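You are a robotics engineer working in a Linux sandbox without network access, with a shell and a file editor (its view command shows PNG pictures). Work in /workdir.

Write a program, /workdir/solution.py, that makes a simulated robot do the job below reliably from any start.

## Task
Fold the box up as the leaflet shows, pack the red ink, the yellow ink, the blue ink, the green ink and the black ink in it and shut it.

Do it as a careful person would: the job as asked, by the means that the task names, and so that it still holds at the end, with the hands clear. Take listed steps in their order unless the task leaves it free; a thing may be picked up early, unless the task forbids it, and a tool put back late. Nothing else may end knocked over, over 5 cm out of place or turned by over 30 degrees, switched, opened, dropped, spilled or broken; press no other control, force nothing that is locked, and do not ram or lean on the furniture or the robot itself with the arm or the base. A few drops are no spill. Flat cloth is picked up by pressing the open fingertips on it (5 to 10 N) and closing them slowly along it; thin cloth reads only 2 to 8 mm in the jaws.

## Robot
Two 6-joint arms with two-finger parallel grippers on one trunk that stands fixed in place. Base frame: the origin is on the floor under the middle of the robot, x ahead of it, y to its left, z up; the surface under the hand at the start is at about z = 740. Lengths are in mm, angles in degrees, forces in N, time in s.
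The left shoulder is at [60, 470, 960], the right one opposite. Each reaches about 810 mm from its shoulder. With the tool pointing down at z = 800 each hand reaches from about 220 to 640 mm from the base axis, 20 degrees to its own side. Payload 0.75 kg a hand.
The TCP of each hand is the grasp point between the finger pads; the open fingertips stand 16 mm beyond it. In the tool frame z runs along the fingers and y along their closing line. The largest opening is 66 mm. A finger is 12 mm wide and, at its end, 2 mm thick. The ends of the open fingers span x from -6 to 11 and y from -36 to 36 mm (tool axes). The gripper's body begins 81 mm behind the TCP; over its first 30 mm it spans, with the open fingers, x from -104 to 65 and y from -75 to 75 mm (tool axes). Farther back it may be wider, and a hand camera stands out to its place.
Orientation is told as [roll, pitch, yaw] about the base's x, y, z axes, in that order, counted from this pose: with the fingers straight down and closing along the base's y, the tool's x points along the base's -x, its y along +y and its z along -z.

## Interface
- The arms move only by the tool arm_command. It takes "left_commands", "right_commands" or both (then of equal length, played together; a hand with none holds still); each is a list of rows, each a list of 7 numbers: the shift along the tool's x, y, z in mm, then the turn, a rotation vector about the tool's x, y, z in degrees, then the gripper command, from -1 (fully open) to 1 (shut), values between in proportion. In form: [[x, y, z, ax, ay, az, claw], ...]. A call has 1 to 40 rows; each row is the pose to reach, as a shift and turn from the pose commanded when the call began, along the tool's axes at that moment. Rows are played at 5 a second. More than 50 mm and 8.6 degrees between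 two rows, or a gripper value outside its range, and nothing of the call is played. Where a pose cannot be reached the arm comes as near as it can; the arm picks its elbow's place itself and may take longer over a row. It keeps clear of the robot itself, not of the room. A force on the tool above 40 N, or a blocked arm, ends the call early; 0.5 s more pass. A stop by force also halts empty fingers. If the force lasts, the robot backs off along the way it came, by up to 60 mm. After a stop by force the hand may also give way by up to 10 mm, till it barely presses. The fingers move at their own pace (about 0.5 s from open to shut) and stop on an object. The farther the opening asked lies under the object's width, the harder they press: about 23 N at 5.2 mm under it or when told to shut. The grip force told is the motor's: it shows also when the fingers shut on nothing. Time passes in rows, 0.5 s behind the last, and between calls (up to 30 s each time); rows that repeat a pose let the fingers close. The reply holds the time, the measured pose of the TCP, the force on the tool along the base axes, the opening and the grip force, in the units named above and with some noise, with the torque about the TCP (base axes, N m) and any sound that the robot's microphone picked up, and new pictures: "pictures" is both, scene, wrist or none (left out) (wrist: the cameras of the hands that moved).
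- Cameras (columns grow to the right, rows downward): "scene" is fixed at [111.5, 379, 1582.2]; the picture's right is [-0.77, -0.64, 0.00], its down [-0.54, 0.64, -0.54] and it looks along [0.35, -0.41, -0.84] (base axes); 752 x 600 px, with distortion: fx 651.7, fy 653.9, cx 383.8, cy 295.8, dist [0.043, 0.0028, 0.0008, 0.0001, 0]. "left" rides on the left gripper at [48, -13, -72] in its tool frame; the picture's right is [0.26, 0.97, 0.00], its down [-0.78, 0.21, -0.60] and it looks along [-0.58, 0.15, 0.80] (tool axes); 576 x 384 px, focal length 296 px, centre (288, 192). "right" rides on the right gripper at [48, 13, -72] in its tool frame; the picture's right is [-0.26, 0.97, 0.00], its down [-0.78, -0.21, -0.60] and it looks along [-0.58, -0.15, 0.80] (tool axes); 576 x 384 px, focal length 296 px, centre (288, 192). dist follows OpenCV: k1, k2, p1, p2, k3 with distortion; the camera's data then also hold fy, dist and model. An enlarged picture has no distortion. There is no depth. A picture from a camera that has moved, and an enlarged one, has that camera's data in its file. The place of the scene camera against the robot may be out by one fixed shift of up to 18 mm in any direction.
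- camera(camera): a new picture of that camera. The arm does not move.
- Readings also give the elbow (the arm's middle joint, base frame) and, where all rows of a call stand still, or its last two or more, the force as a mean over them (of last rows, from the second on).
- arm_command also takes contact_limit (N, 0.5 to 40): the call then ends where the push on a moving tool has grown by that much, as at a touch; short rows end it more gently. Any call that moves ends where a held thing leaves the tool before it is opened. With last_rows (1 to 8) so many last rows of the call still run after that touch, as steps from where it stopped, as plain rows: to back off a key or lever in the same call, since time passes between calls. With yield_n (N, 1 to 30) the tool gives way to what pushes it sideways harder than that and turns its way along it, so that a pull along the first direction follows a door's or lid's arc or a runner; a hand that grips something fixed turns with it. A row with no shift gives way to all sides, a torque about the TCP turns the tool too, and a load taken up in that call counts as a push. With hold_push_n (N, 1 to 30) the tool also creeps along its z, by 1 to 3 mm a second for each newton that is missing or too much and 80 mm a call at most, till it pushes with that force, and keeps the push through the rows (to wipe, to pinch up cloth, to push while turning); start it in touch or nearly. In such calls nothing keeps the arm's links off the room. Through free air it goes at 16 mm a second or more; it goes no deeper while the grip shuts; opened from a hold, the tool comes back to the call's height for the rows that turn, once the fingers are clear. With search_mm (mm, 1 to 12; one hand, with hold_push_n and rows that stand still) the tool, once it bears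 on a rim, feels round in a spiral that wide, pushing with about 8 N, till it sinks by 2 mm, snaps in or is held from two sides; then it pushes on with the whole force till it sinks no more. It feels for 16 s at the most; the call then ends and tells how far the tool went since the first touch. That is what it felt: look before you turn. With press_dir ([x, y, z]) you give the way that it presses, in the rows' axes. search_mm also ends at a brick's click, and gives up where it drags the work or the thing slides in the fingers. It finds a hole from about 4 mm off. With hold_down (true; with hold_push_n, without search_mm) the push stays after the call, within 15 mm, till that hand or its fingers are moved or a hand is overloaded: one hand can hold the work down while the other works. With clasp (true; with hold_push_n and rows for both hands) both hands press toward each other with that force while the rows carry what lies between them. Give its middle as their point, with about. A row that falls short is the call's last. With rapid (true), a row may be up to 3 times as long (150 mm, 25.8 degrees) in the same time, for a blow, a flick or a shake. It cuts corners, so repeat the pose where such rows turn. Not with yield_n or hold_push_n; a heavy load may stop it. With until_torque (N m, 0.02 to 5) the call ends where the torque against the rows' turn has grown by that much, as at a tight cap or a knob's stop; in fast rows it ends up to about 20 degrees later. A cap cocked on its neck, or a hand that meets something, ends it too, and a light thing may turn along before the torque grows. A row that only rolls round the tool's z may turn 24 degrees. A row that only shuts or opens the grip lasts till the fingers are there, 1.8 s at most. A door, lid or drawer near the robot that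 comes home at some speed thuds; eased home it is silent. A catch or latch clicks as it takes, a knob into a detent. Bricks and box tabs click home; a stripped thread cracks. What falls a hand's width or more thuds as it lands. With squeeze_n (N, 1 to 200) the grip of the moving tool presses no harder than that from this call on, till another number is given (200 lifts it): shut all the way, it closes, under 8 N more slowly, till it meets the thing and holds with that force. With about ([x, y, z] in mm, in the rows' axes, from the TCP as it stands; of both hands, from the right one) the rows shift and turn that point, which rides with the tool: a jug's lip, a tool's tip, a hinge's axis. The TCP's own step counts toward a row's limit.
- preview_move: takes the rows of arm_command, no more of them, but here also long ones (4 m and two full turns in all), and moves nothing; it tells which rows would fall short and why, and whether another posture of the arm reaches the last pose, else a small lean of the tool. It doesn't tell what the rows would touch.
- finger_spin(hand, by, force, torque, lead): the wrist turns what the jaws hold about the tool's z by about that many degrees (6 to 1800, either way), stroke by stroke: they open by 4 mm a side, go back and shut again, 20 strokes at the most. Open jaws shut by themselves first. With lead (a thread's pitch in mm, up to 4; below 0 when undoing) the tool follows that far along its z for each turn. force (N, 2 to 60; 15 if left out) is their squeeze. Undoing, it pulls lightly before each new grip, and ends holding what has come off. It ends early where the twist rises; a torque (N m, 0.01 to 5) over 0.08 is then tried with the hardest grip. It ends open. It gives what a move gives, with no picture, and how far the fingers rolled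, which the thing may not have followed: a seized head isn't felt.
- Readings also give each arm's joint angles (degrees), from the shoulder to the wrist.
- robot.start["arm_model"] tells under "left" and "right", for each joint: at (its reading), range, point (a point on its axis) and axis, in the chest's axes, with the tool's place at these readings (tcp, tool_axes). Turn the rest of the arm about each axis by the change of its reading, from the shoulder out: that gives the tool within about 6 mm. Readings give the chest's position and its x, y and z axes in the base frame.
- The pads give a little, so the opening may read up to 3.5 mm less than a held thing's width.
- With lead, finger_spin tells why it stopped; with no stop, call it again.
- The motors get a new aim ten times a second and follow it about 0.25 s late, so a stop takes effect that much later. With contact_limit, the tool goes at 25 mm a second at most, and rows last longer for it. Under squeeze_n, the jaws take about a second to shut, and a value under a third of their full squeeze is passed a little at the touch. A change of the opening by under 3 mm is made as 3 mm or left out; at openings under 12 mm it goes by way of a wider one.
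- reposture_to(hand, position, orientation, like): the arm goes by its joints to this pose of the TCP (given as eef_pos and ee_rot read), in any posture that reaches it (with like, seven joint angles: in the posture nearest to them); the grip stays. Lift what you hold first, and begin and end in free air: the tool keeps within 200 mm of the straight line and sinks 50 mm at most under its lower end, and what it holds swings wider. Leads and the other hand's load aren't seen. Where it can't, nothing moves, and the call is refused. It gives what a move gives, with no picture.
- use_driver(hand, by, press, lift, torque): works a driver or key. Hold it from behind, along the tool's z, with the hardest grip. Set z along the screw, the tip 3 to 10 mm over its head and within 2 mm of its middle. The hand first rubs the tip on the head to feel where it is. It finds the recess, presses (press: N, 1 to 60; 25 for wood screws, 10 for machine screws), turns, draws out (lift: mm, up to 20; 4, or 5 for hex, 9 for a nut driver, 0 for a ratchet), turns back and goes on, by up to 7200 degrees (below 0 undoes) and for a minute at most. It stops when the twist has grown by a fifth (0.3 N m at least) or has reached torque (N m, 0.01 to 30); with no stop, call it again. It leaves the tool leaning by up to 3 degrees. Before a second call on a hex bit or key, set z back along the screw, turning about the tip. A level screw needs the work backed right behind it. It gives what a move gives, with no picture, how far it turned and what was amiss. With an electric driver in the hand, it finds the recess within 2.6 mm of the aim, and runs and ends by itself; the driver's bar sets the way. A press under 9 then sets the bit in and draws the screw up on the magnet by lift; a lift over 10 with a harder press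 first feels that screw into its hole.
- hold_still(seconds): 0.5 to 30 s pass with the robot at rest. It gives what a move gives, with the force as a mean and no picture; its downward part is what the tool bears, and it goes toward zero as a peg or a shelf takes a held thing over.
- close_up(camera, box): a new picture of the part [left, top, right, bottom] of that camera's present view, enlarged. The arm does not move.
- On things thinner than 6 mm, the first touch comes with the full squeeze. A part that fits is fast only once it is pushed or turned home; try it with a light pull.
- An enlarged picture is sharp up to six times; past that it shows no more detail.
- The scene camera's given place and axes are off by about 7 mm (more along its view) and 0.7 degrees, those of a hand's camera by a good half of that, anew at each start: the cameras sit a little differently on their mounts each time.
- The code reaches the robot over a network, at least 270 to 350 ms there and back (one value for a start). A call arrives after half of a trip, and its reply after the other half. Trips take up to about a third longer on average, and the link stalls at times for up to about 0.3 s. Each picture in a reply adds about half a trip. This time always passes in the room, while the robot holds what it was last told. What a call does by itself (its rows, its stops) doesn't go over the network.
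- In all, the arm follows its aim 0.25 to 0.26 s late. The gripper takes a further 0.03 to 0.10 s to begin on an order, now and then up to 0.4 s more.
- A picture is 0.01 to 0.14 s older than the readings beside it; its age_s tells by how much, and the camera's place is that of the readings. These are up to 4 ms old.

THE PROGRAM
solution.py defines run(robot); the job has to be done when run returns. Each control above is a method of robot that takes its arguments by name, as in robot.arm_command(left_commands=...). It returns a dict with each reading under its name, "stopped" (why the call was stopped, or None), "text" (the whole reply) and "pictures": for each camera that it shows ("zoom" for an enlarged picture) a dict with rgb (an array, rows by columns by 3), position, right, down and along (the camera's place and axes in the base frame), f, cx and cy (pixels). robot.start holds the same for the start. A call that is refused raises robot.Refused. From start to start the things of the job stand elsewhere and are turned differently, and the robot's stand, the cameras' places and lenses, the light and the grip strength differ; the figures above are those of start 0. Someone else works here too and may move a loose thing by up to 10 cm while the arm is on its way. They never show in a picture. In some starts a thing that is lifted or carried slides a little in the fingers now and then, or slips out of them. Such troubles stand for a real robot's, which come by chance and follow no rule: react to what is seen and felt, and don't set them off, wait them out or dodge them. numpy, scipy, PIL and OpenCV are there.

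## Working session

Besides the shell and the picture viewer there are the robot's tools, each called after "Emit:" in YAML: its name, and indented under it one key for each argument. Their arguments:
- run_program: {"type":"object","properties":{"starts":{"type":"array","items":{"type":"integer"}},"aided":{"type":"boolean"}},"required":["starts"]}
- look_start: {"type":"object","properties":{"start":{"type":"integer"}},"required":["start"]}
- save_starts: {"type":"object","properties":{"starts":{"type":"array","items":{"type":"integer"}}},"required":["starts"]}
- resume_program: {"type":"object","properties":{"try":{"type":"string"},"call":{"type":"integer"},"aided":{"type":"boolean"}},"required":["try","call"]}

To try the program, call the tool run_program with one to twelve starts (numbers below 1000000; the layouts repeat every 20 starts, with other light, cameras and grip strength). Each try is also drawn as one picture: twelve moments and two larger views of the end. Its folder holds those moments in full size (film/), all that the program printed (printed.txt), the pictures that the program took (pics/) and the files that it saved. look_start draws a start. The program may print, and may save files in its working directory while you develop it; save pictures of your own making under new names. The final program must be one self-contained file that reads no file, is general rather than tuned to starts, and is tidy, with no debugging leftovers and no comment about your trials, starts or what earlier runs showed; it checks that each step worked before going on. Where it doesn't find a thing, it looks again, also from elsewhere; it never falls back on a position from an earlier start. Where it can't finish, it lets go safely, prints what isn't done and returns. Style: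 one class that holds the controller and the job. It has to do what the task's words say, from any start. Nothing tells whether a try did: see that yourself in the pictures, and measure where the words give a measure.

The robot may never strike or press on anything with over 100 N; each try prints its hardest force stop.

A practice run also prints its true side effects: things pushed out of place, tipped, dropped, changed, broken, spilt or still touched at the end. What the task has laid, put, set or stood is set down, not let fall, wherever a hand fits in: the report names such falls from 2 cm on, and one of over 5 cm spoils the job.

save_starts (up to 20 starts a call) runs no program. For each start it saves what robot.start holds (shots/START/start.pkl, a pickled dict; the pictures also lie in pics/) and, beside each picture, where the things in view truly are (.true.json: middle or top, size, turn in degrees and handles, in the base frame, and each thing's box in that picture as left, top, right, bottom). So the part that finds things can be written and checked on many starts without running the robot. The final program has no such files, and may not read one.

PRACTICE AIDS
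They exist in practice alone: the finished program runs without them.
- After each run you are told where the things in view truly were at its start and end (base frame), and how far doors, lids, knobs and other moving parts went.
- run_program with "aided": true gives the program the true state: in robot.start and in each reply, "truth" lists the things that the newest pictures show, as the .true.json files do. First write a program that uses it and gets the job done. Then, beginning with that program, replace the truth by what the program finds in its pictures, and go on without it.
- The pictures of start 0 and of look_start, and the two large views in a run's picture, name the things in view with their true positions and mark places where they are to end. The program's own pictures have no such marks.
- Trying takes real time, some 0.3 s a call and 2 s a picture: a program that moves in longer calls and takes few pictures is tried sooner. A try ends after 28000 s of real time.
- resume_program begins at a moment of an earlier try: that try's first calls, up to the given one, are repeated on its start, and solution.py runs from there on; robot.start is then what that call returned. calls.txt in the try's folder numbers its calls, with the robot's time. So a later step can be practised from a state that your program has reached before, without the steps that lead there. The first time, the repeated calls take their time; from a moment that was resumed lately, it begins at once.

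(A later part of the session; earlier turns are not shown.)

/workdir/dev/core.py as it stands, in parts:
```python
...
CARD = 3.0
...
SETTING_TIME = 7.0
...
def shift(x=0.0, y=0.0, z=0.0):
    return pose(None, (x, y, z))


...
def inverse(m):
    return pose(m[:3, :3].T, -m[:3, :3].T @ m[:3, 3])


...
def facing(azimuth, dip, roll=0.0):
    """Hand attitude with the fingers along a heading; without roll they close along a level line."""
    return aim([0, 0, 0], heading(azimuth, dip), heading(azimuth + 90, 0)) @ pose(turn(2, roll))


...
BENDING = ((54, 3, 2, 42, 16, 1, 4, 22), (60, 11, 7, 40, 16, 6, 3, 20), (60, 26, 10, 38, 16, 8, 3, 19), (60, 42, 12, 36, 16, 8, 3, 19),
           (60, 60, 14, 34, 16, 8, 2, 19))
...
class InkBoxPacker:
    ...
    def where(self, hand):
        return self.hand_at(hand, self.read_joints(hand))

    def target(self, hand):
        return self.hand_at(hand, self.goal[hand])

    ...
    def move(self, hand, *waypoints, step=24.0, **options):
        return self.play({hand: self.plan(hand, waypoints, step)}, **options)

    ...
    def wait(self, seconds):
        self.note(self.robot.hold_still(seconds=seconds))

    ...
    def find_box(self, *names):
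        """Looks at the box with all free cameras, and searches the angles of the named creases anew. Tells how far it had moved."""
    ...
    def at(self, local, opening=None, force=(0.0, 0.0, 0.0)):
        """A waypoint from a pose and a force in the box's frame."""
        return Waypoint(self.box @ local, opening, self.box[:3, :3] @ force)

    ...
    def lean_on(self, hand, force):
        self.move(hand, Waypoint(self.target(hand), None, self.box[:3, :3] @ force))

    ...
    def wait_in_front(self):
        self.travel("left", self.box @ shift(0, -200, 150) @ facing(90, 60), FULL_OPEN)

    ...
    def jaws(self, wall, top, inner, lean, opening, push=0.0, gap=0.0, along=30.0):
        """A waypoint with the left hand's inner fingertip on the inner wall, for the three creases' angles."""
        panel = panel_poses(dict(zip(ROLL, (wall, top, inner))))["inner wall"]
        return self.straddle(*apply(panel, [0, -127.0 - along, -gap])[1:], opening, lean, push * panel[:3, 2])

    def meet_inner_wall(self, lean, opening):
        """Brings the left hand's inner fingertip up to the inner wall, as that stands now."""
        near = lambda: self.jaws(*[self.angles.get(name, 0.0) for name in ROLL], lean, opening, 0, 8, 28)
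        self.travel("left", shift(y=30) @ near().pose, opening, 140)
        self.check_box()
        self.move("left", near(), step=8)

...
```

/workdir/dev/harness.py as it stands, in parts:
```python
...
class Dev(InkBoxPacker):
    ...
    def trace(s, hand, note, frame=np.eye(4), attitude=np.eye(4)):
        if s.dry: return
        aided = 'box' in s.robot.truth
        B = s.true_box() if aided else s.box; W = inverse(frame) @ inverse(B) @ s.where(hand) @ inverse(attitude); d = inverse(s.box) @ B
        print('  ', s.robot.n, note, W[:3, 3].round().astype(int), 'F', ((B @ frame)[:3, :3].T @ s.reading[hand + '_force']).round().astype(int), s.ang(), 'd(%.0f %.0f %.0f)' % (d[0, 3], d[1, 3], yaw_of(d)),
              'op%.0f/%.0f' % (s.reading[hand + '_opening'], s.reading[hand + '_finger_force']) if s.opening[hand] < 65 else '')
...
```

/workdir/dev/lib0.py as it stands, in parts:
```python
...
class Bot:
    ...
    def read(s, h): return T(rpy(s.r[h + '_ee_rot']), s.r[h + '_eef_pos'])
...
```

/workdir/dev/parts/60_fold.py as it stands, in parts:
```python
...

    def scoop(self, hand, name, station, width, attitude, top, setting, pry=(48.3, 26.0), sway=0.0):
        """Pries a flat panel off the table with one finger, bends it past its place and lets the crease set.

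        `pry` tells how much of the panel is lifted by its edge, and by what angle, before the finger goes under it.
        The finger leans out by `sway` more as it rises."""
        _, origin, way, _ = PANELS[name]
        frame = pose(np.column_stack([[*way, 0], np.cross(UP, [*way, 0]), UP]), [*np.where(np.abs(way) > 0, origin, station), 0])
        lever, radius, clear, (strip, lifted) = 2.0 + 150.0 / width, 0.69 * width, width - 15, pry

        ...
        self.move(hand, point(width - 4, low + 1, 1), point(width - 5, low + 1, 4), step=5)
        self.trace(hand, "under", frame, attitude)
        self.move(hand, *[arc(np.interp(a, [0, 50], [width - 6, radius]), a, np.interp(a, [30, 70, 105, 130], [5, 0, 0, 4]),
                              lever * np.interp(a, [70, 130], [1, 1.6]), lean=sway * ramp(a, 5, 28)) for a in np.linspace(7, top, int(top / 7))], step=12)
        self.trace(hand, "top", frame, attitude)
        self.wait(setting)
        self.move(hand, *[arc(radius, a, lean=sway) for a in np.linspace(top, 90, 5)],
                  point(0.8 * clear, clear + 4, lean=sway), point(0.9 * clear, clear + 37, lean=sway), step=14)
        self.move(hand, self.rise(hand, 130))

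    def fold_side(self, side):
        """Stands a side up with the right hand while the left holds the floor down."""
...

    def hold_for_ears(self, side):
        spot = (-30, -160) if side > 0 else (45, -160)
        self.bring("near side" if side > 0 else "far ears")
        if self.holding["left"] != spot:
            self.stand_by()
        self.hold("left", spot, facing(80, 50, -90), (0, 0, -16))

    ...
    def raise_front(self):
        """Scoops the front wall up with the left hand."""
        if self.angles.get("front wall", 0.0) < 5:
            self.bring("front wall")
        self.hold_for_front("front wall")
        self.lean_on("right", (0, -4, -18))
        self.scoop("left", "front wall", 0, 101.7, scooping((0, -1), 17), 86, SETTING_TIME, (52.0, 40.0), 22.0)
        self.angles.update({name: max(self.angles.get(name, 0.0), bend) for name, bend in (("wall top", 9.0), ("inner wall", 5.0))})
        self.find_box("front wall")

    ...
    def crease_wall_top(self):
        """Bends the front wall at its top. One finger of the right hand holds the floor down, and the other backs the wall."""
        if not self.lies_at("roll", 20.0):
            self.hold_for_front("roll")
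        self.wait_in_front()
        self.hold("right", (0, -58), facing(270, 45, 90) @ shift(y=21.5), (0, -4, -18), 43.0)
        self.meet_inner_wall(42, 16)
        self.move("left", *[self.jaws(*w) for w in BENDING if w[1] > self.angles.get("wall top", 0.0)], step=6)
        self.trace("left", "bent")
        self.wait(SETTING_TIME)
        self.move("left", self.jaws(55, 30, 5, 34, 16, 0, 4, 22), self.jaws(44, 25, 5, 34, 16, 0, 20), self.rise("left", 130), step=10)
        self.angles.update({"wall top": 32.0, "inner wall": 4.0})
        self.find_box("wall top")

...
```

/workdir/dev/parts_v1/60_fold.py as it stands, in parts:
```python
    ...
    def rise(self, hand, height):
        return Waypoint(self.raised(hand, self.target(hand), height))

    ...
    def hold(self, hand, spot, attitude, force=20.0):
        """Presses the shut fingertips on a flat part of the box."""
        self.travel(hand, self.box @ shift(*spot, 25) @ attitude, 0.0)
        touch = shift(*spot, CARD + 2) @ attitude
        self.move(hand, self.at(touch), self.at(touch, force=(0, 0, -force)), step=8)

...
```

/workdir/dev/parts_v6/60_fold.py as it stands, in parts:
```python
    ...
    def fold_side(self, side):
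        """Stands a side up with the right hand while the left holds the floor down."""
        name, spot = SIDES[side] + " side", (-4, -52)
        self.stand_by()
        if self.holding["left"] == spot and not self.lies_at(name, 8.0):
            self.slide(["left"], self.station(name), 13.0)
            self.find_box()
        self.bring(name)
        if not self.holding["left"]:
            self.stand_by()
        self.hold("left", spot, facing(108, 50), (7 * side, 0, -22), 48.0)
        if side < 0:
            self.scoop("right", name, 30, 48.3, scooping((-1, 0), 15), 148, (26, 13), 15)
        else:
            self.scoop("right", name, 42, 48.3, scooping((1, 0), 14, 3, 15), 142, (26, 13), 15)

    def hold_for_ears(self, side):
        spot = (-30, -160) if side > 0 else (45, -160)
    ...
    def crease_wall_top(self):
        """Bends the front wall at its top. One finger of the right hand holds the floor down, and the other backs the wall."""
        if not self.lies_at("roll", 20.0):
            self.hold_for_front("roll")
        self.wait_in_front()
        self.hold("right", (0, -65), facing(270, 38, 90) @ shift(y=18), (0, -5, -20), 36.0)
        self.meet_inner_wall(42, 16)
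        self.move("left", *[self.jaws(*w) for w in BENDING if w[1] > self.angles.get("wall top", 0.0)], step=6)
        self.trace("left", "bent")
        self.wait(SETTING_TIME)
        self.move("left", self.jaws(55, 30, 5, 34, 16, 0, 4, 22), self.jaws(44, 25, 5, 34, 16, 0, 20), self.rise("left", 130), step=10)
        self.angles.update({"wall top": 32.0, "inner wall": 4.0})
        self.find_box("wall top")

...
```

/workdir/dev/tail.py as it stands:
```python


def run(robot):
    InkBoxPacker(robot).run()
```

```bash
cd /workdir/dev; cp -r parts parts_v7; python - <<'E'
import re
new=open('parts/60_fold.py').read(); old=open('parts_v6/60_fold.py').read()
a=old.index('    def scoop('); b=old.index('    def hold_for_ears(')
a2=new.index('    def scoop('); b2=new.index('    def hold_for_ears(')
seg=old[a:b]
new=new[:a2]+seg+new[b2:]
new=new.replace('''        self.move(hand, self.rise(hand, 130))
        self.find_box(name)
''','''        self.move(hand, self.rise(hand, 130))
''')
new=new.replace('''142, (26, 13), 15)
''','''142, (26, 13), 15)
        self.find_box(name)
''')
new=new.replace('86, SETTING_TIME, (52.0, 40.0), 22.0)','88, (34, 8), SETTING_TIME, 18)')
new=new.replace('self.hold("right", (0, -58), facing(270, 45, 90) @ shift(y=21.5), (0, -4, -18), 43.0)','self.hold("right", (0, -65), facing(270, 38, 90) @ shift(y=18), (0, -5, -20), 36.0)')
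open('parts/60_fold.py','w').write(new)
E
diff parts_v6/60_fold.py parts/60_fold.py; sed -n 80,140p harness.py; cat lg.py; cat x2.py
```

```text
41d40
<         self.find_box(name)
57a57
>         self.find_box(name)
117c117,119
<         self.scoop("left", "front wall", 0, 101.7, scooping((0, -1), 17), 88, (34, self.vary(6, 8, 10)), SETTING_TIME, 18)
---
>         self.scoop("left", "front wall", 0, 101.7, scooping((0, -1), 17), 88, (34, 8), SETTING_TIME, 18)
>         self.angles.update({name: max(self.angles.get(name, 0.0), bend) for name, bend in (("wall top", 9.0), ("inner wall", 5.0))})
>         self.find_box("front wall")
155,157c157
<         self.move("left", *[self.jaws(*w) for w in way[:-3]], step=6)
<         self.trace("left", "half")
<         self.move("left", *[self.jaws(*w) for w in way[-3:]], step=6)
---
>         self.move("left", *[self.jaws(*w) for w in way], step=6)
def revive(robot, blob):
    n, d, truth = pickle.loads(blob)
    spy = Spy(robot, n); job = Dev.__new__(Dev); job.__dict__.update(d); job.robot = spy; spy.truth = dict(truth, **spy.truth)
    job.tries = Counter()
    job.bare = np.unpackbits(job.bare)[:TABLE_MAP[..., 0].size].reshape(TABLE_MAP.shape[:2])
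    return job
def run(robot):
    job = revive(robot, RESUME) if RESUME else Dev(Spy(robot))
    job.robot.job = job; job._tr = 0
    try: experiment(job)
    except KeyboardInterrupt: pass
    except Exception: print(traceback.format_exc()[-1500:])
    finally:
        pickle.dump((job.robot.log, job.robot.fits), open('log.pkl', 'wb')); job.ck('end'); print('END t%.0f' % job.reading['time_s'], job.robot.n)
STOP = None; MAXTR = 7; MAXT = 2600
def experiment(s):
    if RESUME: s.work = s.carry_on
    s.run()
import sys,glob,pickle; sys.path.insert(0,'/workdir/dev')
from core import *
import shots
np.set_printoptions(precision=0,suppress=True,linewidth=200)
def folder(r): 
    a,b=r.split('_'); return glob.glob(f'/workdir/runs/{int(a):03d}_start{b}')[0]
def load(r): return pickle.load(open(folder(r)+'/log.pkl','rb'))
def job(e):
    j=InkBoxPacker.__new__(InkBoxPacker); j.__dict__.update(pickle.loads(e['state'])); j.reading=e; return j
def show(r,a,b):
    for e in load(r)[0]:
        if a<=e['n']<=b and 'state' in e and 'left_eef_pos' in e and e['call'] not in('camera','close_up'):
            j=job(e); s=f"{e['n']} {e['call'][:4]}"
            for h in HANDS: s+=f" | {(inverse(j.box)@j.where(h))[:3,3]} aim{(inverse(j.box)@j.target(h))[:3,3]} F{j.box[:3,:3].T@e[h+'_force']} op{e[h+'_opening']:.0f}/{e[h+'_finger_force']:.0f}"
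            print(s.replace('. ',' ').replace('.]',']').replace('  ',' '))
def pics(r): return sorted(glob.glob(folder(r)+'/pics/*.png'))
def sheet(files,cols=3,w=560,out='/workdir/v.png'):
    ims=[cv2.imread(f) if isinstance(f,str) else f for f in files]; ims=[cv2.resize(i,(w,int(i.shape[0]*w/i.shape[1])),interpolation=cv2.INTER_AREA) for i in ims]; h=max(i.shape[0] for i in ims)
    ims=[cv2.copyMakeBorder(i,0,h-i.shape[0],0,0,0) for i in ims]
    for i,f in zip(ims,files):
        if isinstance(f,str): cv2.putText(i,f.split('/')[-1][:-4],(5,18),0,.6,(0,0,255),2)
    ims+=[0*ims[0]]*(-len(ims)%cols); cv2.imwrite(out,np.vstack([np.hstack(ims[i:i+cols]) for i in range(0,len(ims),cols)]))
def picmap(r):
    P=[f for f in pics(r) if not f.split('/')[-1].startswith('000')]; m={}
    for e in load(r)[0][1:]:
        for c,p in e['pictures'].items(): m[e['n']]=P[p['index']]
    return m
if __name__=='__main__':
    if sys.argv[1]=='p': m=picmap(sys.argv[2]); sheet([m[n] for n in m if any(a<=n<=b for a,b in eval(sys.argv[3]))],int(sys.argv[4]) if len(sys.argv)>4 else 3,int(sys.argv[5]) if len(sys.argv)>5 else 480)
    else: show(sys.argv[1],int(sys.argv[2]),int(sys.argv[3]))
def experiment(s):
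    def tell(n):
        b=s.robot.truth['box']; print(s.robot.n,n,(inverse(s.box)@s.where('right'))[:3,3],s.reading['right_force'],s.reading['right_opening'],b['centre'],b['tilt'])
    def free(y):
        s.move('right', s.target('right'))
        s.move('right', s.at(shift(0,y,5)@facing(270,55,90),0.0),step=8); s.wait(1); tell(' closed')
        s.move('right', shift(z=15)@s.target('right'),step=8); s.wait(0.5); tell(' up')
    s.holding['left']=None
    s.wait_in_front()
    free(-65)
    for y,F in ((-65,7),(-65,11),(-65,15),(-30,20),(-65,20)):
        s.find_box()
        touch=shift(0,y,CARD+2)@facing(270,38,90)@shift(y=18)
        s.move('right', s.at(shift(z=20)@touch,36.0), step=16)
        s.move('right', s.at(touch), s.at(touch, force=(0,0,-F)), step=8); s.lean_on('right',(0,-0.25*F,-F)); s.wait(6); tell(f'pressed {y} {F}')
        s.move('right', s.target('right')); s.move('right', shift(z=12)@s.target('right'),step=8); s.wait(0.5); tell(' lifted')
        if s.robot.truth['box']['centre'][2]>744:
            s.move('right', s.at(touch),step=8); free(y)
```

```bash
cd /workdir/dev; /workdir/pr 56_78 | sed -n '/raise the front/,$p' | cut -c1-200 | head -120
```

```text
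== 283 t559 raise the front wall
   292 see q0.88 (363 -202 181)  e(1 -1 0)  | 
   301 see q0.90 (363 -202 181)  e(1 -2 0)  | 
   315 see q0.87 (349 -188 180)  e(1 -2 -1)  | 
   322 see q0.90 (349 -189 180)  e(0 -2 -1)  | 
   331 see q0.91 (349 -189 180)  e(0 -1 -1)  | 
   332 down [112  -2   1] F [-1 -2 14]  d(-0 1 1) 
   333 in [102  -2   1] F [23  8  2]  d(-0 1 1) 
   334 pried [96 -2 30] F [27  9  6] fw=3 wt=15 iw=14 d(-0 2 1) 
   336 popped [113  -1   1] F [9 7 6] fw=-0 wt=1 iw=-0 d(-0 2 1) 
   337 under [103  -2   1] F [21  9  6]  d(-0 2 1) 
   ! 338 ['stopped in row 10 (right hand): the force on the tool passed its limit at 40 N (the readings are from after th']
Trying to raise the front wall: stopped in row 10 (right hand): the force on the tool passed its limit at 40 N (the readings are from after the stop); the commanded pose is now the measured one
== 338 t653 find the box again
   356 see q0.86 (352 -200 179) ns:78 nfe:83 nbe:82 fs:82 ffe:83 fbe:84 e(1 -1 -0)  | 
   358 inks yellow[586  33]e1 green[411 163]e3
== 358 t687 raise the front wall
   365 see q0.85 (352 -199 179)  e(0 -1 -0)  | 
   374 see q0.90 (352 -200 179)  e(1 -2 -0)  | 
   388 see q0.87 (349 -190 180)  e(1 -1 -0)  | 
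   395 see q0.91 (349 -191 180)  e(0 -1 -0)  | 
   404 see q0.91 (349 -190 180)  e(0 -2 -0)  | 
   405 down [114   0   1] F [15  8 11]  d(-0 2 0) 
   406 in [102   0   2] F [23  9  0]  d(-0 2 0) 
   407 pried [91  1 31] F [19  5  3] fw=12 wt=14 iw=10 d(-0 3 0) 
   409 popped [112  -1   2] F [-2 -2  3] fw=-0 wt=2 iw=0 d(-0 3 0) 
   410 under [102   0   1] F [18  7  5]  d(-0 3 0) 
   411 top [ 9  2 71] F [14  8  2] nfe=88 fw=83 wt=8 iw=4 ffe=88 d(-1 4 0) 
   417 see q0.90 (349 -192 179) fw:47 e(1 -1 -1)  | nfe=84 fw=47 wt=4 iw=1 ffe=84
== 417 t788 crease the front wall's top
   429 see q0.83 (343 -105 179)  e(-0 -2 -1)  | fw=43
   437 see q0.84 (342 -104 179)  e(0 -2 -1)  | 
   439 bent [ 46 -93  61] F [  9 -24  15] fw=61 wt=54 iw=8 d(-0 1 1) op15/0
   444 see q0.88 (343 -104 180) wt:30 e(0 -3 -0)  | fw=47 wt=30 iw=2
== 444 t841 roll the front wall in till it clicks
   ! 448 ['heard: thud']
   454 see q0.82 (346 -153 180)  e(-0 -2 -0)  | 
Trying to roll the front wall in till it clicks: the box has moved
== 454 t854 find the box again
   473 see q0.71 (346 -153 180) fw:44 wt:30 iw:0 ns:76 nfe:82 nbe:84 fs:81 ffe:84 fbe:84 e(-0 -2 0)  | 
   475 inks yellow[588  34]e3
== 475 t890 roll the front wall in till it clicks
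   482 see q0.83 (346 -153 180)  e(-0 -2 -0)  | 
   492 see q0.84 (343 -104 180)  e(-0 -2 -0)  | fw=43
   494 rolled [ 47 -74  21] F [ 4 -7  5] nfe=89 ns=88 fw=88 wt=72 iw=85 fs=88 d(0 1 0) op41/2
   498 pinched [ 45 -72   8] F [-5  9  0] wt=68 iw=112 ffe=90 d(1 7 1) op9/13
   500 wiped 10 [ 45 -71   3] F [-5 15 16]  d(2 4 0) op9/13
   502 wiped 16 [ 45 -72   3] F [-1  6 20]  d(2 4 0) op9/13
   504 wiped 22 [ 45 -72   3] F [-1  7 25]  d(2 4 0) op9/13
   508 pinched [ 46 -71  17] F [ 2 -8 -3] wt=64 iw=115 bw=2 d(2 3 0) op9/20
   510 wiped 10 [ 46 -71   4] F [-1  7 20] bw=-0 d(2 0 0) op8/20
   512 wiped 16 [ 46 -71   4] F [ 4 -5 21] wt=68 iw=112 d(2 0 0) op8/20
   514 wiped 22 [ 45 -71   3] F [-2  8 30]  d(2 0 0) op8/20
   518 pinched [ 46 -71  17] F [ 3 -6 -3] wt=63 iw=117 d(2 4 0) op9/22
   520 wiped 10 [ 45 -71   5] F [-1  8 20]  d(3 1 0) op8/21
   522 wiped 16 [ 45 -71   5] F [ 3 -1 23] wt=67 iw=113 d(3 1 0) op8/21
   524 wiped 22 [ 45 -72   3] F [ 0  3 26]  d(3 1 0) op8/21
   528 pinched [ 46 -70  16] F [-1  1 -3] wt=61 iw=118 d(2 3 0) op9/13
   530 wiped 10 [ 46 -71   3] F [-2  9 20]  d(2 0 0) op9/14
   532 wiped 16 [ 45 -71   3] F [ 3 -2 22]  d(2 0 0) op9/14
   534 wiped 22 [ 45 -71   3] F [-2  8 31]  d(2 0 0) op9/14
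   545 VISION q0.79 (338 -103 181) fw:49 wt:91 iw:0 e(-1 -2 -1) nfe+20 wt+53 iw-70 ffe+14 | nfe=84 ns=79 fw=52 wt=38 iw=70 ffe=84 fs=82
== 545 t1016 roll the front wall in till it clicks
   552 VISION q0.81 (338 -104 181)  e(-1 -2 -1) nfe+20 wt+55 iw-70 ffe+13 | 
   561 VISION q0.81 (338 -104 181)  e(-1 -1 -1) nfe+20 wt+54 iw-70 ffe+12 | 
   563 rolled [ 47 -61  44] F [ 7 -7 20] nfe=126 ns=92 fw=82 iw=73 d(1 0 1) op42/6
   ! 565 ['stopped in row 6 (left hand): the force on the tool passed its limit at 40 N (the readings are from after the ']
   569 pinched [ 46 -74  55] F [  6 -12   9] nfe=94 ns=84 wt=51 iw=56 d(-3 21 -0) op3/3
   ! 570 ['stopped in row 2 (left hand): the force on the tool passed its limit at 40 N (the readings are from after the ']
   ! 571 ['stopped in row 13 (left hand): the force on the tool passed its limit at 40 N (the readings are from after the']
Trying to roll the front wall in till it clicks: stopped in row 13 (left hand): the force on the tool passed its limit at 40 N (the readings are from after the stop); the commanded pose is now the mea
== 571 t1067 find the box again
   589 VISION q0.76 (344 -126 181) fw:49 wt:87 ns:80 nfe:86 nbe:81 fs:82 ffe:92 fbe:83 e(-1 -1 -0) wt+50 iw-69 ffe+9 | nfe=84 ns=79 fw=51 wt=37 iw=69
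   591 inks red[382  56]e4 yellow[587  34]e2 blue[463  77]e3
== 591 t1102 roll the front wall in till it clicks
   598 VISION q0.83 (344 -126 181)  e(-1 -1 -0) wt+57 iw-69 | 
   608 VISION q0.84 (341 -103 181)  e(0 -1 -0) wt+55 iw-69 | 
   610 rolled [ 48 -61  45] F [ 6 -7 19] nfe=128 ns=92 fw=85 d(-0 1 0) op41/3
   ! 612 ['stopped in row 6 (left hand): the force on the tool passed its limit at 40 N (the readings are from after the ']
   616 pinched [ 46 -74  55] F [ 3 -6 10] nfe=95 ns=84 wt=48 iw=57 d(-4 19 0) op3/2
   618 wiped 10 [ 46 -68  54] F [ 3  1 38] nfe=103 fw=89 wt=64 iw=35 fs=86 d(-4 19 0) op2/0
   ! 619 ['stopped in row 1 (left hand): the force on the tool passed its limit at 40 N (the readings are from after the ']
   623 pinched [ 46 -71  55] F [ 2 -4 11] nfe=89 fw=86 wt=52 iw=54 d(-4 19 0) op2/1
   625 wiped 10 [ 46 -67  51] F [ 1  4 34] ns=90 wt=94 fs=90 d(-4 19 0) op1/0
   ! 627 ['stopped (left hand): the force on the tool passed its limit at 40 N (the readings are from after the stop); th']
   627 wiped 16 [ 46 -66  52] F [-1  3  5] fw=89 wt=82 d(-4 19 0) op2/1
   629 wiped 22 [ 46 -66  53] F [-4  9  9] wt=80 d(-4 19 0) op2/0
   633 pinched [ 45 -53 103] F [-1  2 -3] nfe=84 ns=79 fw=52 wt=52 fs=82 d(-4 19 0) op2/0
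   635 wiped 10 [ 45 -62  68] F [  5 -11   1]  d(-4 19 0) op2/0
   637 wiped 16 [ 45 -63  64] F [ 1 -1  5] iw=57 d(-4 19 0) op3/0
   639 wiped 22 [ 45 -63  60] F [0 1 8] ns=82 wt=48 iw=64 d(-4 19 0) op3/1
   650 VISION q0.81 (345 -119 181) fw:50 wt:107 iw:0 e(0 -3 -0) wt+60 iw-64 | 
== 650 t1202 roll the front wall in till it clicks
Trying to roll the front wall in till it clicks: the left hand has not arrived
== 653 t1213 find the box again
   671 VISION q0.76 (346 -121 181) fw:49 wt:88 ns:82 nfe:90 nbe:82 fs:83 ffe:92 fbe:83 e(-0 -1 -0) wt+40 iw-64 ffe+9 | 
   673 inks yellow[587  34]e2
== 673 t1242 roll the front wall in till it clicks
   680 VISION q0.83 (346 -121 181)  e(-0 -1 -0) wt+45 iw-64 ffe+12 | 
   690 VISION q0.82 (342 -103 181)  e(-0 -2 -0) wt+47 iw-64 ffe+12 | 
   692 rolled [ 48 -63  43] F [  8 -12  22] nfe=117 ns=92 fw=79 wt=38 iw=77 fs=89 d(0 2 0) op42/5
   ! 694 ['stopped in row 7 (left hand): the force on the tool passed its limit at 40 N (the readings are from after the ']
   698 pinched [ 48 -62  45] F [ 4 -8  3] nfe=110 fw=91 wt=10 iw=107 ffe=96 fs=83 d(-4 6 -1) op24/33
   708 VISION q0.84 (346 -107 180) fw:49 wt:89 iw:0 e(-1 -1 -0) wt+55 iw-68 | nfe=84 ns=79 fw=52 wt=34 iw=68
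Stopped: could not roll the front wall in till it clicks. Not done: roll the front wall in till it clicks; raise the back wall; fold the near wing in; fold the far wing in; fold the flap; pack the red
END t1328 720
```

```bash
cd /workdir/dev; cat /workdir/cmp; /workdir/cmp 56 'roll the front' 'rolled|pinched|wiped|click' 110 | head -120
```

```text
#!/bin/bash
# cmp RUN 'step regex' 'line regex'
for d in /workdir/runs/$(printf %03d $1)_start*; do s=${d##*start}; awk -v s=$s -v a="$2" -v b="$3" '/^==/{p=($0~a); next} p&&$0~b{sub(/^ +/,""); print s": "$0}' $d/printed.txt | cut -c1-${4:-150}; done
60: Trying to roll the front wall in till it clicks: the box has moved
60: 695 rolled [ 47 -74  20] F [ 5 -8  6] ns=89 nfe=90 fw=89 wt=91 iw=67 fs=89 d(-0 1 0) op40/2
60: 699 pinched [ 46 -70  12] F [ 1 -5 -3] wt=71 iw=109 ffe=90 d(-2 6 1) op9/15
60: ! 701 ['heard: click, click']
60: 701 wiped 10 [ 47 -69   8] F [ 3 -1 16] wt=80 iw=100 d(-1 4 0) op9/15
62: Trying to roll the front wall in till it clicks: the box has moved
62: 455 rolled [ 48 -74  21] F [ 4 -9  6] ns=90 nfe=90 fw=89 wt=94 iw=65 fs=90 d(-1 1 -0) op41/2
62: 459 pinched [ 45 -68  11] F [-4  5 -4] wt=72 iw=108 ffe=90 d(1 7 -0) op8/21
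62: 461 wiped 10 [ 46 -69   8] F [-4 16 20] wt=76 iw=105 d(1 6 -0) op8/21
62: ! 463 ['heard: click, click']
62: 463 wiped 16 [ 45 -68   8] F [-5 18 25] wt=80 iw=100 d(2 5 -0) op8/21
63: Trying to roll the front wall in till it clicks: the box has moved
63: 523 rolled [ 47 -67  31] F [ 6 -6 13] iw=114 ns=84 nfe=90 wt=19 fw=90 d(0 1 0) op41/2
63: 527 pinched [ 47 -61   4] F [-7 12 -8] iw=128 ns=87 wt=24 ffe=90 d(2 -2 0) op26/31
63: Trying to roll the front wall in till it clicks: stopped in row 5 (left hand): the arm was blocked (hand o
63: 569 rolled [ 48 -74  21] F [ 4 -9  7] iw=132 ns=89 nfe=90 wt=22 fw=90 fs=89 d(1 1 0) op40/2
63: 573 pinched [ 46 -62   5] F [-3  7 -7] iw=126 wt=26 ffe=90 d(2 -5 1) op27/27
63: Trying to roll the front wall in till it clicks: the box is not seen well enough
63: 625 rolled [ 46 -74  21] F [ 4 -9  6] iw=133 ns=89 nfe=90 wt=22 fw=90 fs=89 d(2 1 1) op41/2
63: 629 pinched [ 45 -61   6] F [-4 11 -6] iw=127 wt=25 bw=4 d(1 -6 2) op27/28
63: Trying to roll the front wall in till it clicks: the box is not seen well enough
63: 682 rolled [ 47 -74  21] F [ 4 -9  7] iw=134 ns=89 nfe=90 wt=22 fw=90 fs=89 d(0 1 1) op41/2
63: 686 pinched [ 48 -60   4] F [-3  6 -7] iw=126 ns=86 wt=26 d(0 -6 1) op27/31
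63: Trying to roll the front wall in till it clicks: the box is not seen well enough
63: Trying to roll the front wall in till it clicks: the box has moved
66: Trying to roll the front wall in till it clicks: the box has moved
66: 421 rolled [ 49 -73  21] F [ 5 -9  6] fw=88 ns=88 wt=73 nfe=89 iw=83 fs=88 d(-1 0 -1) op40/1
66: 425 pinched [ 48 -70   7] F [-3  4 -5] wt=68 iw=112 ffe=90 d(0 6 -1) op9/12
66: 427 wiped 10 [ 47 -70   5] F [-5 15 18] wt=71 iw=109 d(1 5 -1) op9/11
66: 429 wiped 16 [ 47 -70   5] F [-2  9 21] wt=74 iw=106 d(1 4 -1) op9/12
66: ! 431 ['heard: click, click']
66: 431 wiped 22 [ 47 -71   4] F [-3 10 26] wt=80 iw=100 d(1 4 -1) op9/12
67: Trying to roll the front wall in till it clicks: the box has moved
67: 513 rolled [ 49 -61  44] F [ 8 -9 21] nfe=103 fw=91 ns=86 wt=13 iw=96 d(-0 -0 -0) op41/1
67: 517 pinched [ 50 -55  10] F [-3  6 -7] nfe=90 wt=16 iw=125 ffe=90 d(-0 -4 -1) op34/17
67: 547 rolled [ 49 -66  28] F [ 4 -7 10] nfe=90 fw=90 ns=85 wt=20 iw=119 d(-0 -3 -0) op41/1
67: 551 pinched [ 50 -56   4] F [-5 10 -8] wt=13 iw=128 ffe=90 d(1 -6 -1) op32/21
67: 581 rolled [ 48 -69  22] F [ 5 -8  7] nfe=90 fw=90 ns=87 wt=21 iw=129 fs=87 d(1 -2 -0) op41/2
67: 585 pinched [ 49 -53  11] F [-1  4 -6] fw=86 wt=11 iw=112 ffe=89 d(0 -8 -1) op41/19
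67: 613 rolled [ 50 -68  24] F [ 4 -7  7] nfe=90 fw=90 ns=86 wt=22 iw=125 fs=86 d(-0 -2 -1) op41/1
67: 617 pinched [ 49 -54  10] F [-2  6 -5] fw=87 wt=11 iw=116 d(-1 -8 -1) op40/20
67: 646 rolled [ 49 -70  21] F [ 4 -8  6] nfe=90 fw=90 ns=88 wt=21 iw=132 fs=88 d(1 -2 -1) op41/1
67: 650 pinched [ 47 -54  10] F [ 0 -2 -5] ns=84 wt=13 iw=118 d(0 -9 -1) op38/20
67: Stopped: could not roll the front wall in till it clicks. Not done: roll the front wall in till it clicks;
68: Trying to roll the front wall in till it clicks: the box has moved
68: 424 rolled [ 46 -73  21] F [  6 -10   6] iw=64 wt=92 nfe=90 fw=88 ns=89 fs=89 d(1 -1 -0) op40/2
68: 428 pinched [ 45 -68  12] F [-4  9 -3] iw=109 wt=71 ffe=90 d(1 5 -0) op9/18
68: 430 wiped 10 [ 45 -69  10] F [-5 16 20] iw=104 wt=76 d(1 4 -0) op9/19
68: ! 432 ['heard: click, click']
68: 432 wiped 16 [ 45 -69   9] F [ 0  7 23] iw=100 wt=80 d(1 3 -0) op9/19
71: Trying to roll the front wall in till it clicks: the box has moved
71: 397 rolled [ 48 -72  20] F [ 5 -7  5] nfe=90 fw=88 ns=89 wt=88 iw=70 fs=89 d(-0 0 -1) op40/2
71: 401 pinched [ 45 -68   6] F [-1  2 -5] wt=69 iw=111 ffe=90 d(3 3 0) op8/21
71: 403 wiped 10 [ 46 -68   4] F [-5 16 15] wt=73 iw=107 d(3 2 -1) op8/21
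71: 405 wiped 16 [ 45 -68   3] F [-5 17 19] wt=77 iw=104 d(4 1 -1) op8/21
71: 407 wiped 22 [ 45 -68   3] F [-4 16 27]  d(4 1 -1) op8/21
71: 411 pinched [ 46 -68  17] F [ 2 -4 -3]  d(3 3 -1) op8/19
71: 413 wiped 10 [ 45 -68  11] F [ 0  6 21] wt=80 iw=101 d(4 3 -1) op8/18
71: ! 414 ['heard: click, click']
71: 415 wiped 16 [ 45 -68   9] F [ 3  0 21]  d(4 2 -1) op8/18
72: Trying to roll the front wall in till it clicks: the box has moved
72: 453 rolled [ 48 -72  21] F [ 5 -9  6] nfe=90 ns=90 fw=89 wt=94 iw=61 fs=90 d(-0 -1 -0) op41/2
72: 457 pinched [ 49 -68  11] F [-2  6 -4] wt=71 iw=109 ffe=90 d(-2 7 -0) op9/15
72: ! 459 ['heard: click, click']
72: 459 wiped 10 [ 49 -69   8] F [-4 13 17] wt=80 iw=100 d(-1 4 -0) op9/15
74: Trying to roll the front wall in till it clicks: the box has moved
74: 527 rolled [ 48 -74  20] F [ 4 -9  5] nfe=90 fw=89 wt=91 iw=68 ns=89 fs=89 d(-1 1 -0) op41/2
74: 531 pinched [ 46 -69   6] F [-1  3 -5] wt=71 iw=109 ffe=90 d(2 4 1) op9/9
74: 533 wiped 10 [ 46 -69   3] F [-2  9 15] wt=74 iw=106 d(1 2 -0) op9/9
74: 535 wiped 16 [ 46 -69   3] F [-4 13 21]  d(1 2 -0) op9/10
74: 537 wiped 22 [ 46 -70   3] F [-6 16 26]  d(1 2 -0) op9/9
74: 541 pinched [ 46 -68  17] F [ 3 -5 -2]  d(3 4 -0) op9/15
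74: 543 wiped 10 [ 45 -69   9] F [-1  8 18] wt=79 iw=101 d(2 4 -0) op9/15
74: ! 544 ['heard: click, click']
74: 545 wiped 16 [ 45 -69   5] F [ 1  3 21]  d(3 3 -0) op9/15
75: Trying to roll the front wall in till it clicks: the box has moved
75: 455 rolled [ 47 -73  21] F [ 5 -7  6] fs=90 iw=57 fw=89 wt=97 ns=90 nfe=90 d(0 1 0) op41/1
75: 459 pinched [ 48 -69  11] F [-4  8 -4] iw=109 ffe=90 wt=71 d(-2 7 0) op9/12
75: ! 460 ['heard: click, click']
75: 461 wiped 10 [ 46 -70   5] F [-4 14 16] iw=100 wt=81 d(0 4 0) op9/11
77: Trying to roll the front wall in till it clicks: the box has moved
77: 531 rolled [ 45 -72  23] F [ 3 -6  6] ns=86 nfe=89 iw=93 fw=88 fs=86 wt=59 d(1 1 0) op41/1
77: 535 pinched [ 46 -71   8] F [-3  6 -5] iw=120 ffe=90 d(2 8 0) op8/15
77: 537 wiped 10 [ 44 -71   6] F [-2 13 21] wt=61 d(3 7 0) op9/16
77: 539 wiped 16 [ 44 -71   6] F [-2 11 21] iw=115 wt=64 d(3 7 0) op9/15
77: 541 wiped 22 [ 44 -71   6] F [-2 11 25] iw=110 wt=70 d(3 6 0) op9/16
77: 545 pinched [ 45 -70  15] F [ 1 -2  0] iw=117 wt=62 d(4 3 0) op9/14
77: 547 wiped 10 [ 44 -71   6] F [ 2 -1 20]  d(3 2 0) op9/14
77: 549 wiped 16 [ 44 -71   6] F [ 1  4 25] iw=109 wt=71 d(3 2 0) op9/14
77: 551 wiped 22 [ 44 -71   3] F [ 4 -3 26] iw=102 wt=79 d(3 2 0) op9/15
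77: 555 pinched [ 45 -70  18] F [-1  1  0] iw=104 wt=76 d(3 6 0) op9/16
77: 557 wiped 10 [ 44 -72  13] F [ 3 -4 20]  d(3 6 0) op9/16
77: 559 wiped 16 [ 44 -71   8] F [ 0  8 21]  d(3 5 0) op9/17
77: 561 wiped 22 [ 44 -71   5] F [-4 10 24] iw=101 wt=79 d(3 5 0) op9/16
77: 565 pinched [ 45 -71  17] F [ 1 -2 -2] wt=77 d(4 5 0) op9/17
77: 567 wiped 10 [ 44 -71  12] F [ 1  3 22]  d(3 5 0) op9/17
77: 569 wiped 16 [ 44 -72  10] F [ 2  0 22]  d(3 5 0) op9/16
77: 571 wiped 22 [ 44 -72   5] F [ 2 -3 22] wt=80 d(3 4 0) op9/16
77: ! 572 ['heard: click, click']
78: Trying to roll the front wall in till it clicks: the box has moved
78: 494 rolled [ 47 -74  21] F [ 4 -7  5] nfe=89 ns=88 fw=88 wt=72 iw=85 fs=88 d(0 1 0) op41/2
78: 498 pinched [ 45 -72   8] F [-5  9  0] wt=68 iw=112 ffe=90 d(1 7 1) op9/13
78: 500 wiped 10 [ 45 -71   3] F [-5 15 16]  d(2 4 0) op9/13
78: 502 wiped 16 [ 45 -72   3] F [-1  6 20]  d(2 4 0) op9/13
78: 504 wiped 22 [ 45 -72   3] F [-1  7 25]  d(2 4 0) op9/13
78: 508 pinched [ 46 -71  17] F [ 2 -8 -3] wt=64 iw=115 bw=2 d(2 3 0) op9/20
78: 510 wiped 10 [ 46 -71   4] F [-1  7 20] bw=-0 d(2 0 0) op8/20
78: 512 wiped 16 [ 46 -71   4] F [ 4 -5 21] wt=68 iw=112 d(2 0 0) op8/20
78: 514 wiped 22 [ 45 -71   3] F [-2  8 30]  d(2 0 0) op8/20
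78: 518 pinched [ 46 -71  17] F [ 3 -6 -3] wt=63 iw=117 d(2 4 0) op9/22
78: 520 wiped 10 [ 45 -71   5] F [-1  8 20]  d(3 1 0) op8/21
78: 522 wiped 16 [ 45 -71   5] F [ 3 -1 23] wt=67 iw=113 d(3 1 0) op8/21
78: 524 wiped 22 [ 45 -72   3] F [ 0  3 26]  d(3 1 0) op8/21
78: 528 pinched [ 46 -70  16] F [-1  1 -3] wt=61 iw=118 d(2 3 0) op9/13
78: 530 wiped 10 [ 46 -71   3] F [-2  9 20]  d(2 0 0) op9/14
78: 532 wiped 16 [ 45 -71   3] F [ 3 -2 22]  d(2 0 0) op9/14
78: 534 wiped 22 [ 45 -71   3] F [-2  8 31]  d(2 0 0) op9/14
78: 563 rolled [ 47 -61  44] F [ 7 -7 20] nfe=126 ns=92 fw=82 iw=73 d(1 0 1) op42/6
78: 569 pinched [ 46 -74  55] F [  6 -12   9] nfe=94 ns=84 wt=51 iw=56 d(-3 21 -0) op3/3
78: Trying to roll the front wall in till it clicks: stopped in row 13 (left hand): the force on the tool pass
```

```bash
cd /workdir/dev; /workdir/cmp 55 'roll the front' 'rolled|pinched|wiped|click' 110 | head -120
```

```text
41: Trying to roll the front wall in till it clicks: the box has moved
43: Trying to roll the front wall in till it clicks: the box is not seen well enough
45: 433 rolled [ 47 -73  23] F [ 4 -7  8] ns=90 nfe=90 fw=88 wt=98 iw=54 fs=90 d(0 1 1) op40/1
45: 437 pinched [ 45 -70   8] F [-2  2 -5] wt=70 iw=110 ffe=90 d(1 4 2) op9/14
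45: ! 439 ['heard: click, click']
45: 439 wiped 10 [ 45 -70   5] F [-4 16 16] wt=80 iw=100 d(2 3 1) op9/14
47: 582 rolled [ 49 -70  22] F [ 3 -6  7] nfe=90 fw=88 ns=90 wt=98 iw=54 fs=90 d(-1 -1 -1) op41/2
47: 586 pinched [ 46 -69  12] F [-1  0 -4] wt=72 iw=108 ffe=90 d(-1 7 0) op8/25
47: 588 wiped 10 [ 46 -69   9] F [-1  8 20] wt=76 iw=104 d(0 4 0) op8/25
47: ! 590 ['heard: click, click']
47: 590 wiped 16 [ 46 -69   8] F [ 1  5 24] wt=80 iw=100 d(0 4 0) op8/24
49: 523 rolled [ 51 -62  41] F [  9 -11  18] wt=85 fw=90 iw=22 ns=92 fs=89 d(-2 -0 -0) op40/1
49: 527 pinched [ 50 -68  11] F [ 0  0 -4] nfe=90 wt=71 iw=109 ns=88 ffe=90 d(-2 7 -0) op8/16
49: ! 529 ['heard: click, click']
49: 529 wiped 10 [ 50 -69   8] F [-5 17 18] wt=80 iw=100 d(-3 7 -0) op9/17
52: 468 rolled [ 50 -70  23] F [ 7 -9  7] ns=90 fw=88 wt=98 iw=53 fs=90 nfe=90 d(-1 -1 -1) op40/2
52: 472 pinched [ 48 -67  13] F [-4  5 -2] wt=71 iw=109 ffe=90 d(-1 7 -1) op9/15
52: ! 473 ['heard: click, click']
52: 474 wiped 10 [ 48 -68   9] F [-7 16 18] wt=80 iw=100 d(-1 5 -1) op9/15
54: Trying to roll the front wall in till it clicks: the box has moved
57: 554 rolled [ 47 -73  22] F [ 6 -6  5] fs=90 fw=88 nfe=90 iw=54 wt=97 ns=90 d(1 1 0) op41/2
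57: 558 pinched [ 46 -70  12] F [-4  8 -4] iw=108 wt=72 ffe=90 d(-1 8 0) op9/13
57: ! 560 ['heard: click, click']
57: 560 wiped 10 [ 45 -71   6] F [-4 11 14] iw=100 wt=80 d(0 4 0) op9/13
```

```bash
cd /workdir/dev; cat > x2.py <<'E'
def experiment(s):
    def tell(n):
        b=s.robot.truth['box']; print(s.robot.n,n,(inverse(s.box)@s.where('right'))[:3,3],s.reading['right_force'],s.reading['right_opening'],b['centre'],b['tilt'])
    def free(y, dip):
        s.move('right', s.target('right'))
        s.move('right', s.at(shift(0,y,5)@facing(270,dip,90),0.0),step=8); s.wait(1); tell(' closed')
        s.move('right', shift(z=15)@s.target('right'),step=8); s.wait(0.5); tell(' up')
    s.holding['left']=None
    s.wait_in_front()
    free(-65, 72)
    for F,test in ((4,1),(7,1),(20,0),(20,0),(14,0),(25,0)):
        s.find_box()
        touch=shift(0,-65,CARD+2)@facing(270,38,90)@shift(y=18)
        s.move('right', s.at(shift(z=20)@touch,36.0), step=16)
        s.move('right', s.at(touch), s.at(touch, force=(0,0,-F)), step=8); s.lean_on('right',(0,-3,-F)); tell(f'pressed {F}')
        if test:
            s.meet_inner_wall(42, 16)
            s.move("left", *[s.jaws(*w) for w in BENDING if w[1] > 25], step=6)
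            s.trace("left", "bent"); tell(' bent')
            s.wait(SETTING_TIME)
            s.move("left", s.jaws(55, 30, 5, 34, 16, 0, 4, 22), s.jaws(44, 25, 5, 34, 16, 0, 20), s.rise("left", 130), step=10)
            s.find_box("wall top")
            s.move('right', s.target('right')); s.move('right', shift(z=12)@s.target('right'),step=8); s.wait(0.5); tell(' lifted')
            if s.robot.truth['box']['centre'][2]>744:
                s.move('right', s.at(touch),step=8); free(-65,72)
        else:
            s.wait(6); free(-65,72)
E
python build.py x2.py 55_54 483
```

```text
resume 055_start54 call 483
```

Emit:
resume_program:
  try: "055_start54"
  call: 483
  aided: true

```text
start 54: the program ran to its end; ended at 1095 s after 96 calls; force stops 0; side effects: none; picture: runs/059_start54/film.png
truly, at the start (base frame, mm): box middle [419.0, -255.0, 741.0], turned 160.0 degrees; red ink middle [440.0, 166.0, 750.0], turned 45.0 degrees; box inside top [419.0, -256.0, 743.0], turned 160.0 degrees; yellow ink middle [312.0, 152.0, 750.0], turned -12.0 degrees; blue ink middle [446.0, 59.0, 750.0], turned 54.0 degrees; green ink middle [593.0, 135.0, 750.0], turned 21.0 degrees; black ink middle [333.0, 57.0, 750.0], turned 27.0 degrees; box right front ear middle [345.0, -123.0, 741.0], turned to -0.0 degrees (shut 90.0, open 0.0); box right side middle [311.0, -215.0, 741.0], turned to 0.0 degrees (shut 90.0, open 0.0); box front wall middle [452.0, -165.0, 741.0], turned to -0.0 degrees (shut 90.0, open 0.0); box wall top middle [462.0, -139.0, 741.0], turned to -0.0 degrees (shut 90.0, open 0.0); box inner wall middle [471.0, -114.0, 741.0], turned to -0.0 degrees (shut 90.0, open 0.0); box right back ear middle [278.0,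 -304.0, 741.0], turned to 0.0 degrees (shut 90.0, open 0.0); box back wall middle [386.0, -345.0, 741.0], turned to -0.0 degrees (shut 90.0, open 0.0); box left front ear middle [561.0, -203.0, 741.0], turned to -0.0 degrees (shut 90.0, open 0.0); box left side middle [528.0, -295.0, 741.0], turned to 0.0 degrees (shut 90.0, open 0.0)
truly, at the end (base frame, mm): box middle [339.0, -87.0, 742.0], turned -179.0 degrees; red ink middle [440.0, 166.0, 750.0], turned 45.0 degrees; box inside top [339.0, -89.0, 743.0], turned -179.0 degrees; yellow ink middle [312.0, 152.0, 750.0], turned -12.0 degrees; blue ink middle [446.0, 59.0, 750.0], turned 54.0 degrees; green ink middle [593.0, 135.0, 750.0], turned 21.0 degrees; black ink middle [333.0, 57.0, 750.0], turned 27.0 degrees; box front wall middle [337.0, 1.0, 759.0], turned to 47.3 degrees (shut 90.0, open 0.0); box wall top middle [337.0, 17.0, 780.0], turned to 35.1 degrees (shut 90.0, open 0.0); box inner wall middle [337.0, 20.0, 807.0], turned to 1.4 degrees (shut 90.0, open 0.0); box left front ear middle [404.0, -15.0, 770.0], turned to 84.0 degrees (shut 90.0, open 0.0); box right front ear middle [272.0, -17.0, 769.0], turned to 83.0 degrees (shut 90.0, open 0.0); box left side middle [434.0, -85.0, 765.0], turned to 81.0 degrees (shut 90.0, open 0.0); box right side middle [244.0, -89.0, 765.0], turned to 81.9 degrees (shut 90.0, open 0.0); box left back ear middle [409.0, -157.0, 769.0], turned to 82.9 degrees (shut 90.0, open 0.0); box right back ear middle [272.0, -160.0, 769.0], turned to 82.7 degrees (shut 90.0, open 0.0)
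truly, parts that move: box right front ear turns from 90 (shut) to 0 (open) degrees: -0 at the start, -0 to 84.2 on the way, 83 at the end; box right side turns from 90 (shut) to 0 (open) degrees: 0 at the start, 0 to 82.5 on the way, 81.9 at the end; box front wall turns from 90 (shut) to 0 (open) degrees: -0 at the start, -0 to 63.6 on the way, 47.3 at the end; box wall top turns from 90 (shut) to 0 (open) degrees: -0 at the start, -0 to 62.9 on the way, 35.1 at the end; box inner wall turns from 90 (shut) to 0 (open) degrees: -0 at the start, -0 to 7.3 on the way, 1.4 at the end; box right back ear turns from 90 (shut) to 0 (open) degrees: 0 at the start, 0 to 83.1 on the way, 82.7 at the end; box back wall turns from 90 (shut) to 0 (open) degrees: -0 at the start, -0 to -0 on the way, -0 at the end; box left front ear turns from 90 (shut) to 0 (open) degrees: -0 at the start, -0 to 84.3 on the way, 84 at the end
487  closed [ -0.7 -65.6   4.8] [-6.3, -8.5, 3.8] 0.0 [341.0, -97.0, 741.0] 0
489  up [ -1.9 -66.3  21.5] [5.1, 4.0, -5.3] 0.0 [341.0, -97.0, 741.0] 0
   492 see q0.91 (340 -98 180)  e(-1 -0 0)  | nfe=83 ns=82 fw=47 wt=34 nbe=83 ffe=84 fs=81 fbe=83
495 pressed 4 [ -0.  -75.   19.6] [-5.2, -7.3, 9.2] 35.6 [341.0, -97.0, 741.0] 0
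   500 see q0.87 (340 -95 180)  e(-0 -1 -0)  | 
   502 bent [ 50 -89  59] F [  5 -11   5] fw=64 wt=59 iw=6 d(0 0 0) op16/0
502  bent [ -0.2 -74.2  19.8] [-3.1, -5.4, 7.2] 35.6 [342.0, -94.0, 741.0] 0
   507 see q0.89 (341 -94 180) wt:37 e(-1 -1 0)  | fw=48 wt=34 iw=2
510  lifted [ -2.5 -71.9  30.8] [5.8, 5.7, -7.4] 36.0 [343.0, -94.0, 742.0] 0
   513 see q0.86 (341 -94 180)  e(0 -1 0)  | 
516 pressed 7 [  0.5 -75.6  19.1] [-3.9, -6.9, 11.8] 34.7 [343.0, -94.0, 741.0] 0
   521 see q0.86 (341 -94 180)  e(-0 -0 0)  | 
   523 bent [ 50 -89  59] F [  7 -17  10] fw=60 wt=62 iw=7 d(0 0 -0) op16/0
523  bent [  0.5 -76.2  19.2] [-1.2, -6.8, 9.5] 34.9 [343.0, -93.0, 741.0] 0
   528 see q0.89 (342 -94 180) wt:40 e(-1 -1 -1)  | fw=48 wt=35 iw=2
531  lifted [ -1.9 -75.1  30.4] [3.4, 4.6, -6.4] 36.0 [344.0, -93.0, 742.0] 0
   534 see q0.88 (342 -93 180)  e(0 -1 -1)  | 
537 pressed 20 [ -1.9 -73.5  17.7] [-3.7, -12.0, 26.0] 33.5 [344.0, -93.0, 741.0] 0
541  closed [  1.6 -65.5   4.9] [-5.4, -8.6, 3.6] 0.0 [341.0, -92.0, 742.0] 0
543  up [  1.  -65.9  20. ] [-0.7, -2.0, -6.2] 0.0 [341.0, -92.0, 742.0] 0
   546 see q0.83 (339 -92 181)  e(0 -1 -0)  | 
549 pressed 20 [ -0.6 -74.1  18.2] [-1.7, -4.4, 20.6] 33.7 [341.0, -92.0, 742.0] 0
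553  closed [  0.2 -65.2   4.8] [-6.2, -8.6, 3.2] 0.0 [341.0, -91.0, 742.0] 0
555  up [  0.2 -66.   20.2] [-0.8, -0.8, -5.5] 0.0 [341.0, -91.0, 742.0] 0
   558 see q0.85 (340 -91 181)  e(-1 -1 -0)  | 
561 pressed 14 [ -0.3 -74.5  18.6] [-2.9, -8.9, 17.2] 33.7 [341.0, -91.0, 742.0] 0
565  closed [  0.8 -65.6   4.9] [-6.0, -8.6, 2.3] 0.0 [342.0, -90.0, 742.0] 0
567  up [  0.2 -67.7  22.9] [3.3, 6.2, -5.8] 0.0 [342.0, -90.0, 742.0] 0
   570 see q0.86 (341 -90 181)  e(-1 -1 -0)  | 
573 pressed 25 [ -1.9 -73.8  17.5] [-2.8, -9.3, 26.6] 33.0 [342.0, -89.0, 741.0] 0
577  closed [  1.4 -65.7   4.7] [-6.0, -9.2, 4.3] 0.0 [339.0, -87.0, 741.0] 0
579  up [ -0.4 -66.5  24.1] [4.1, 4.5, -4.3] 0.0 [339.0, -87.0, 742.0] 0
END t1095 579
```

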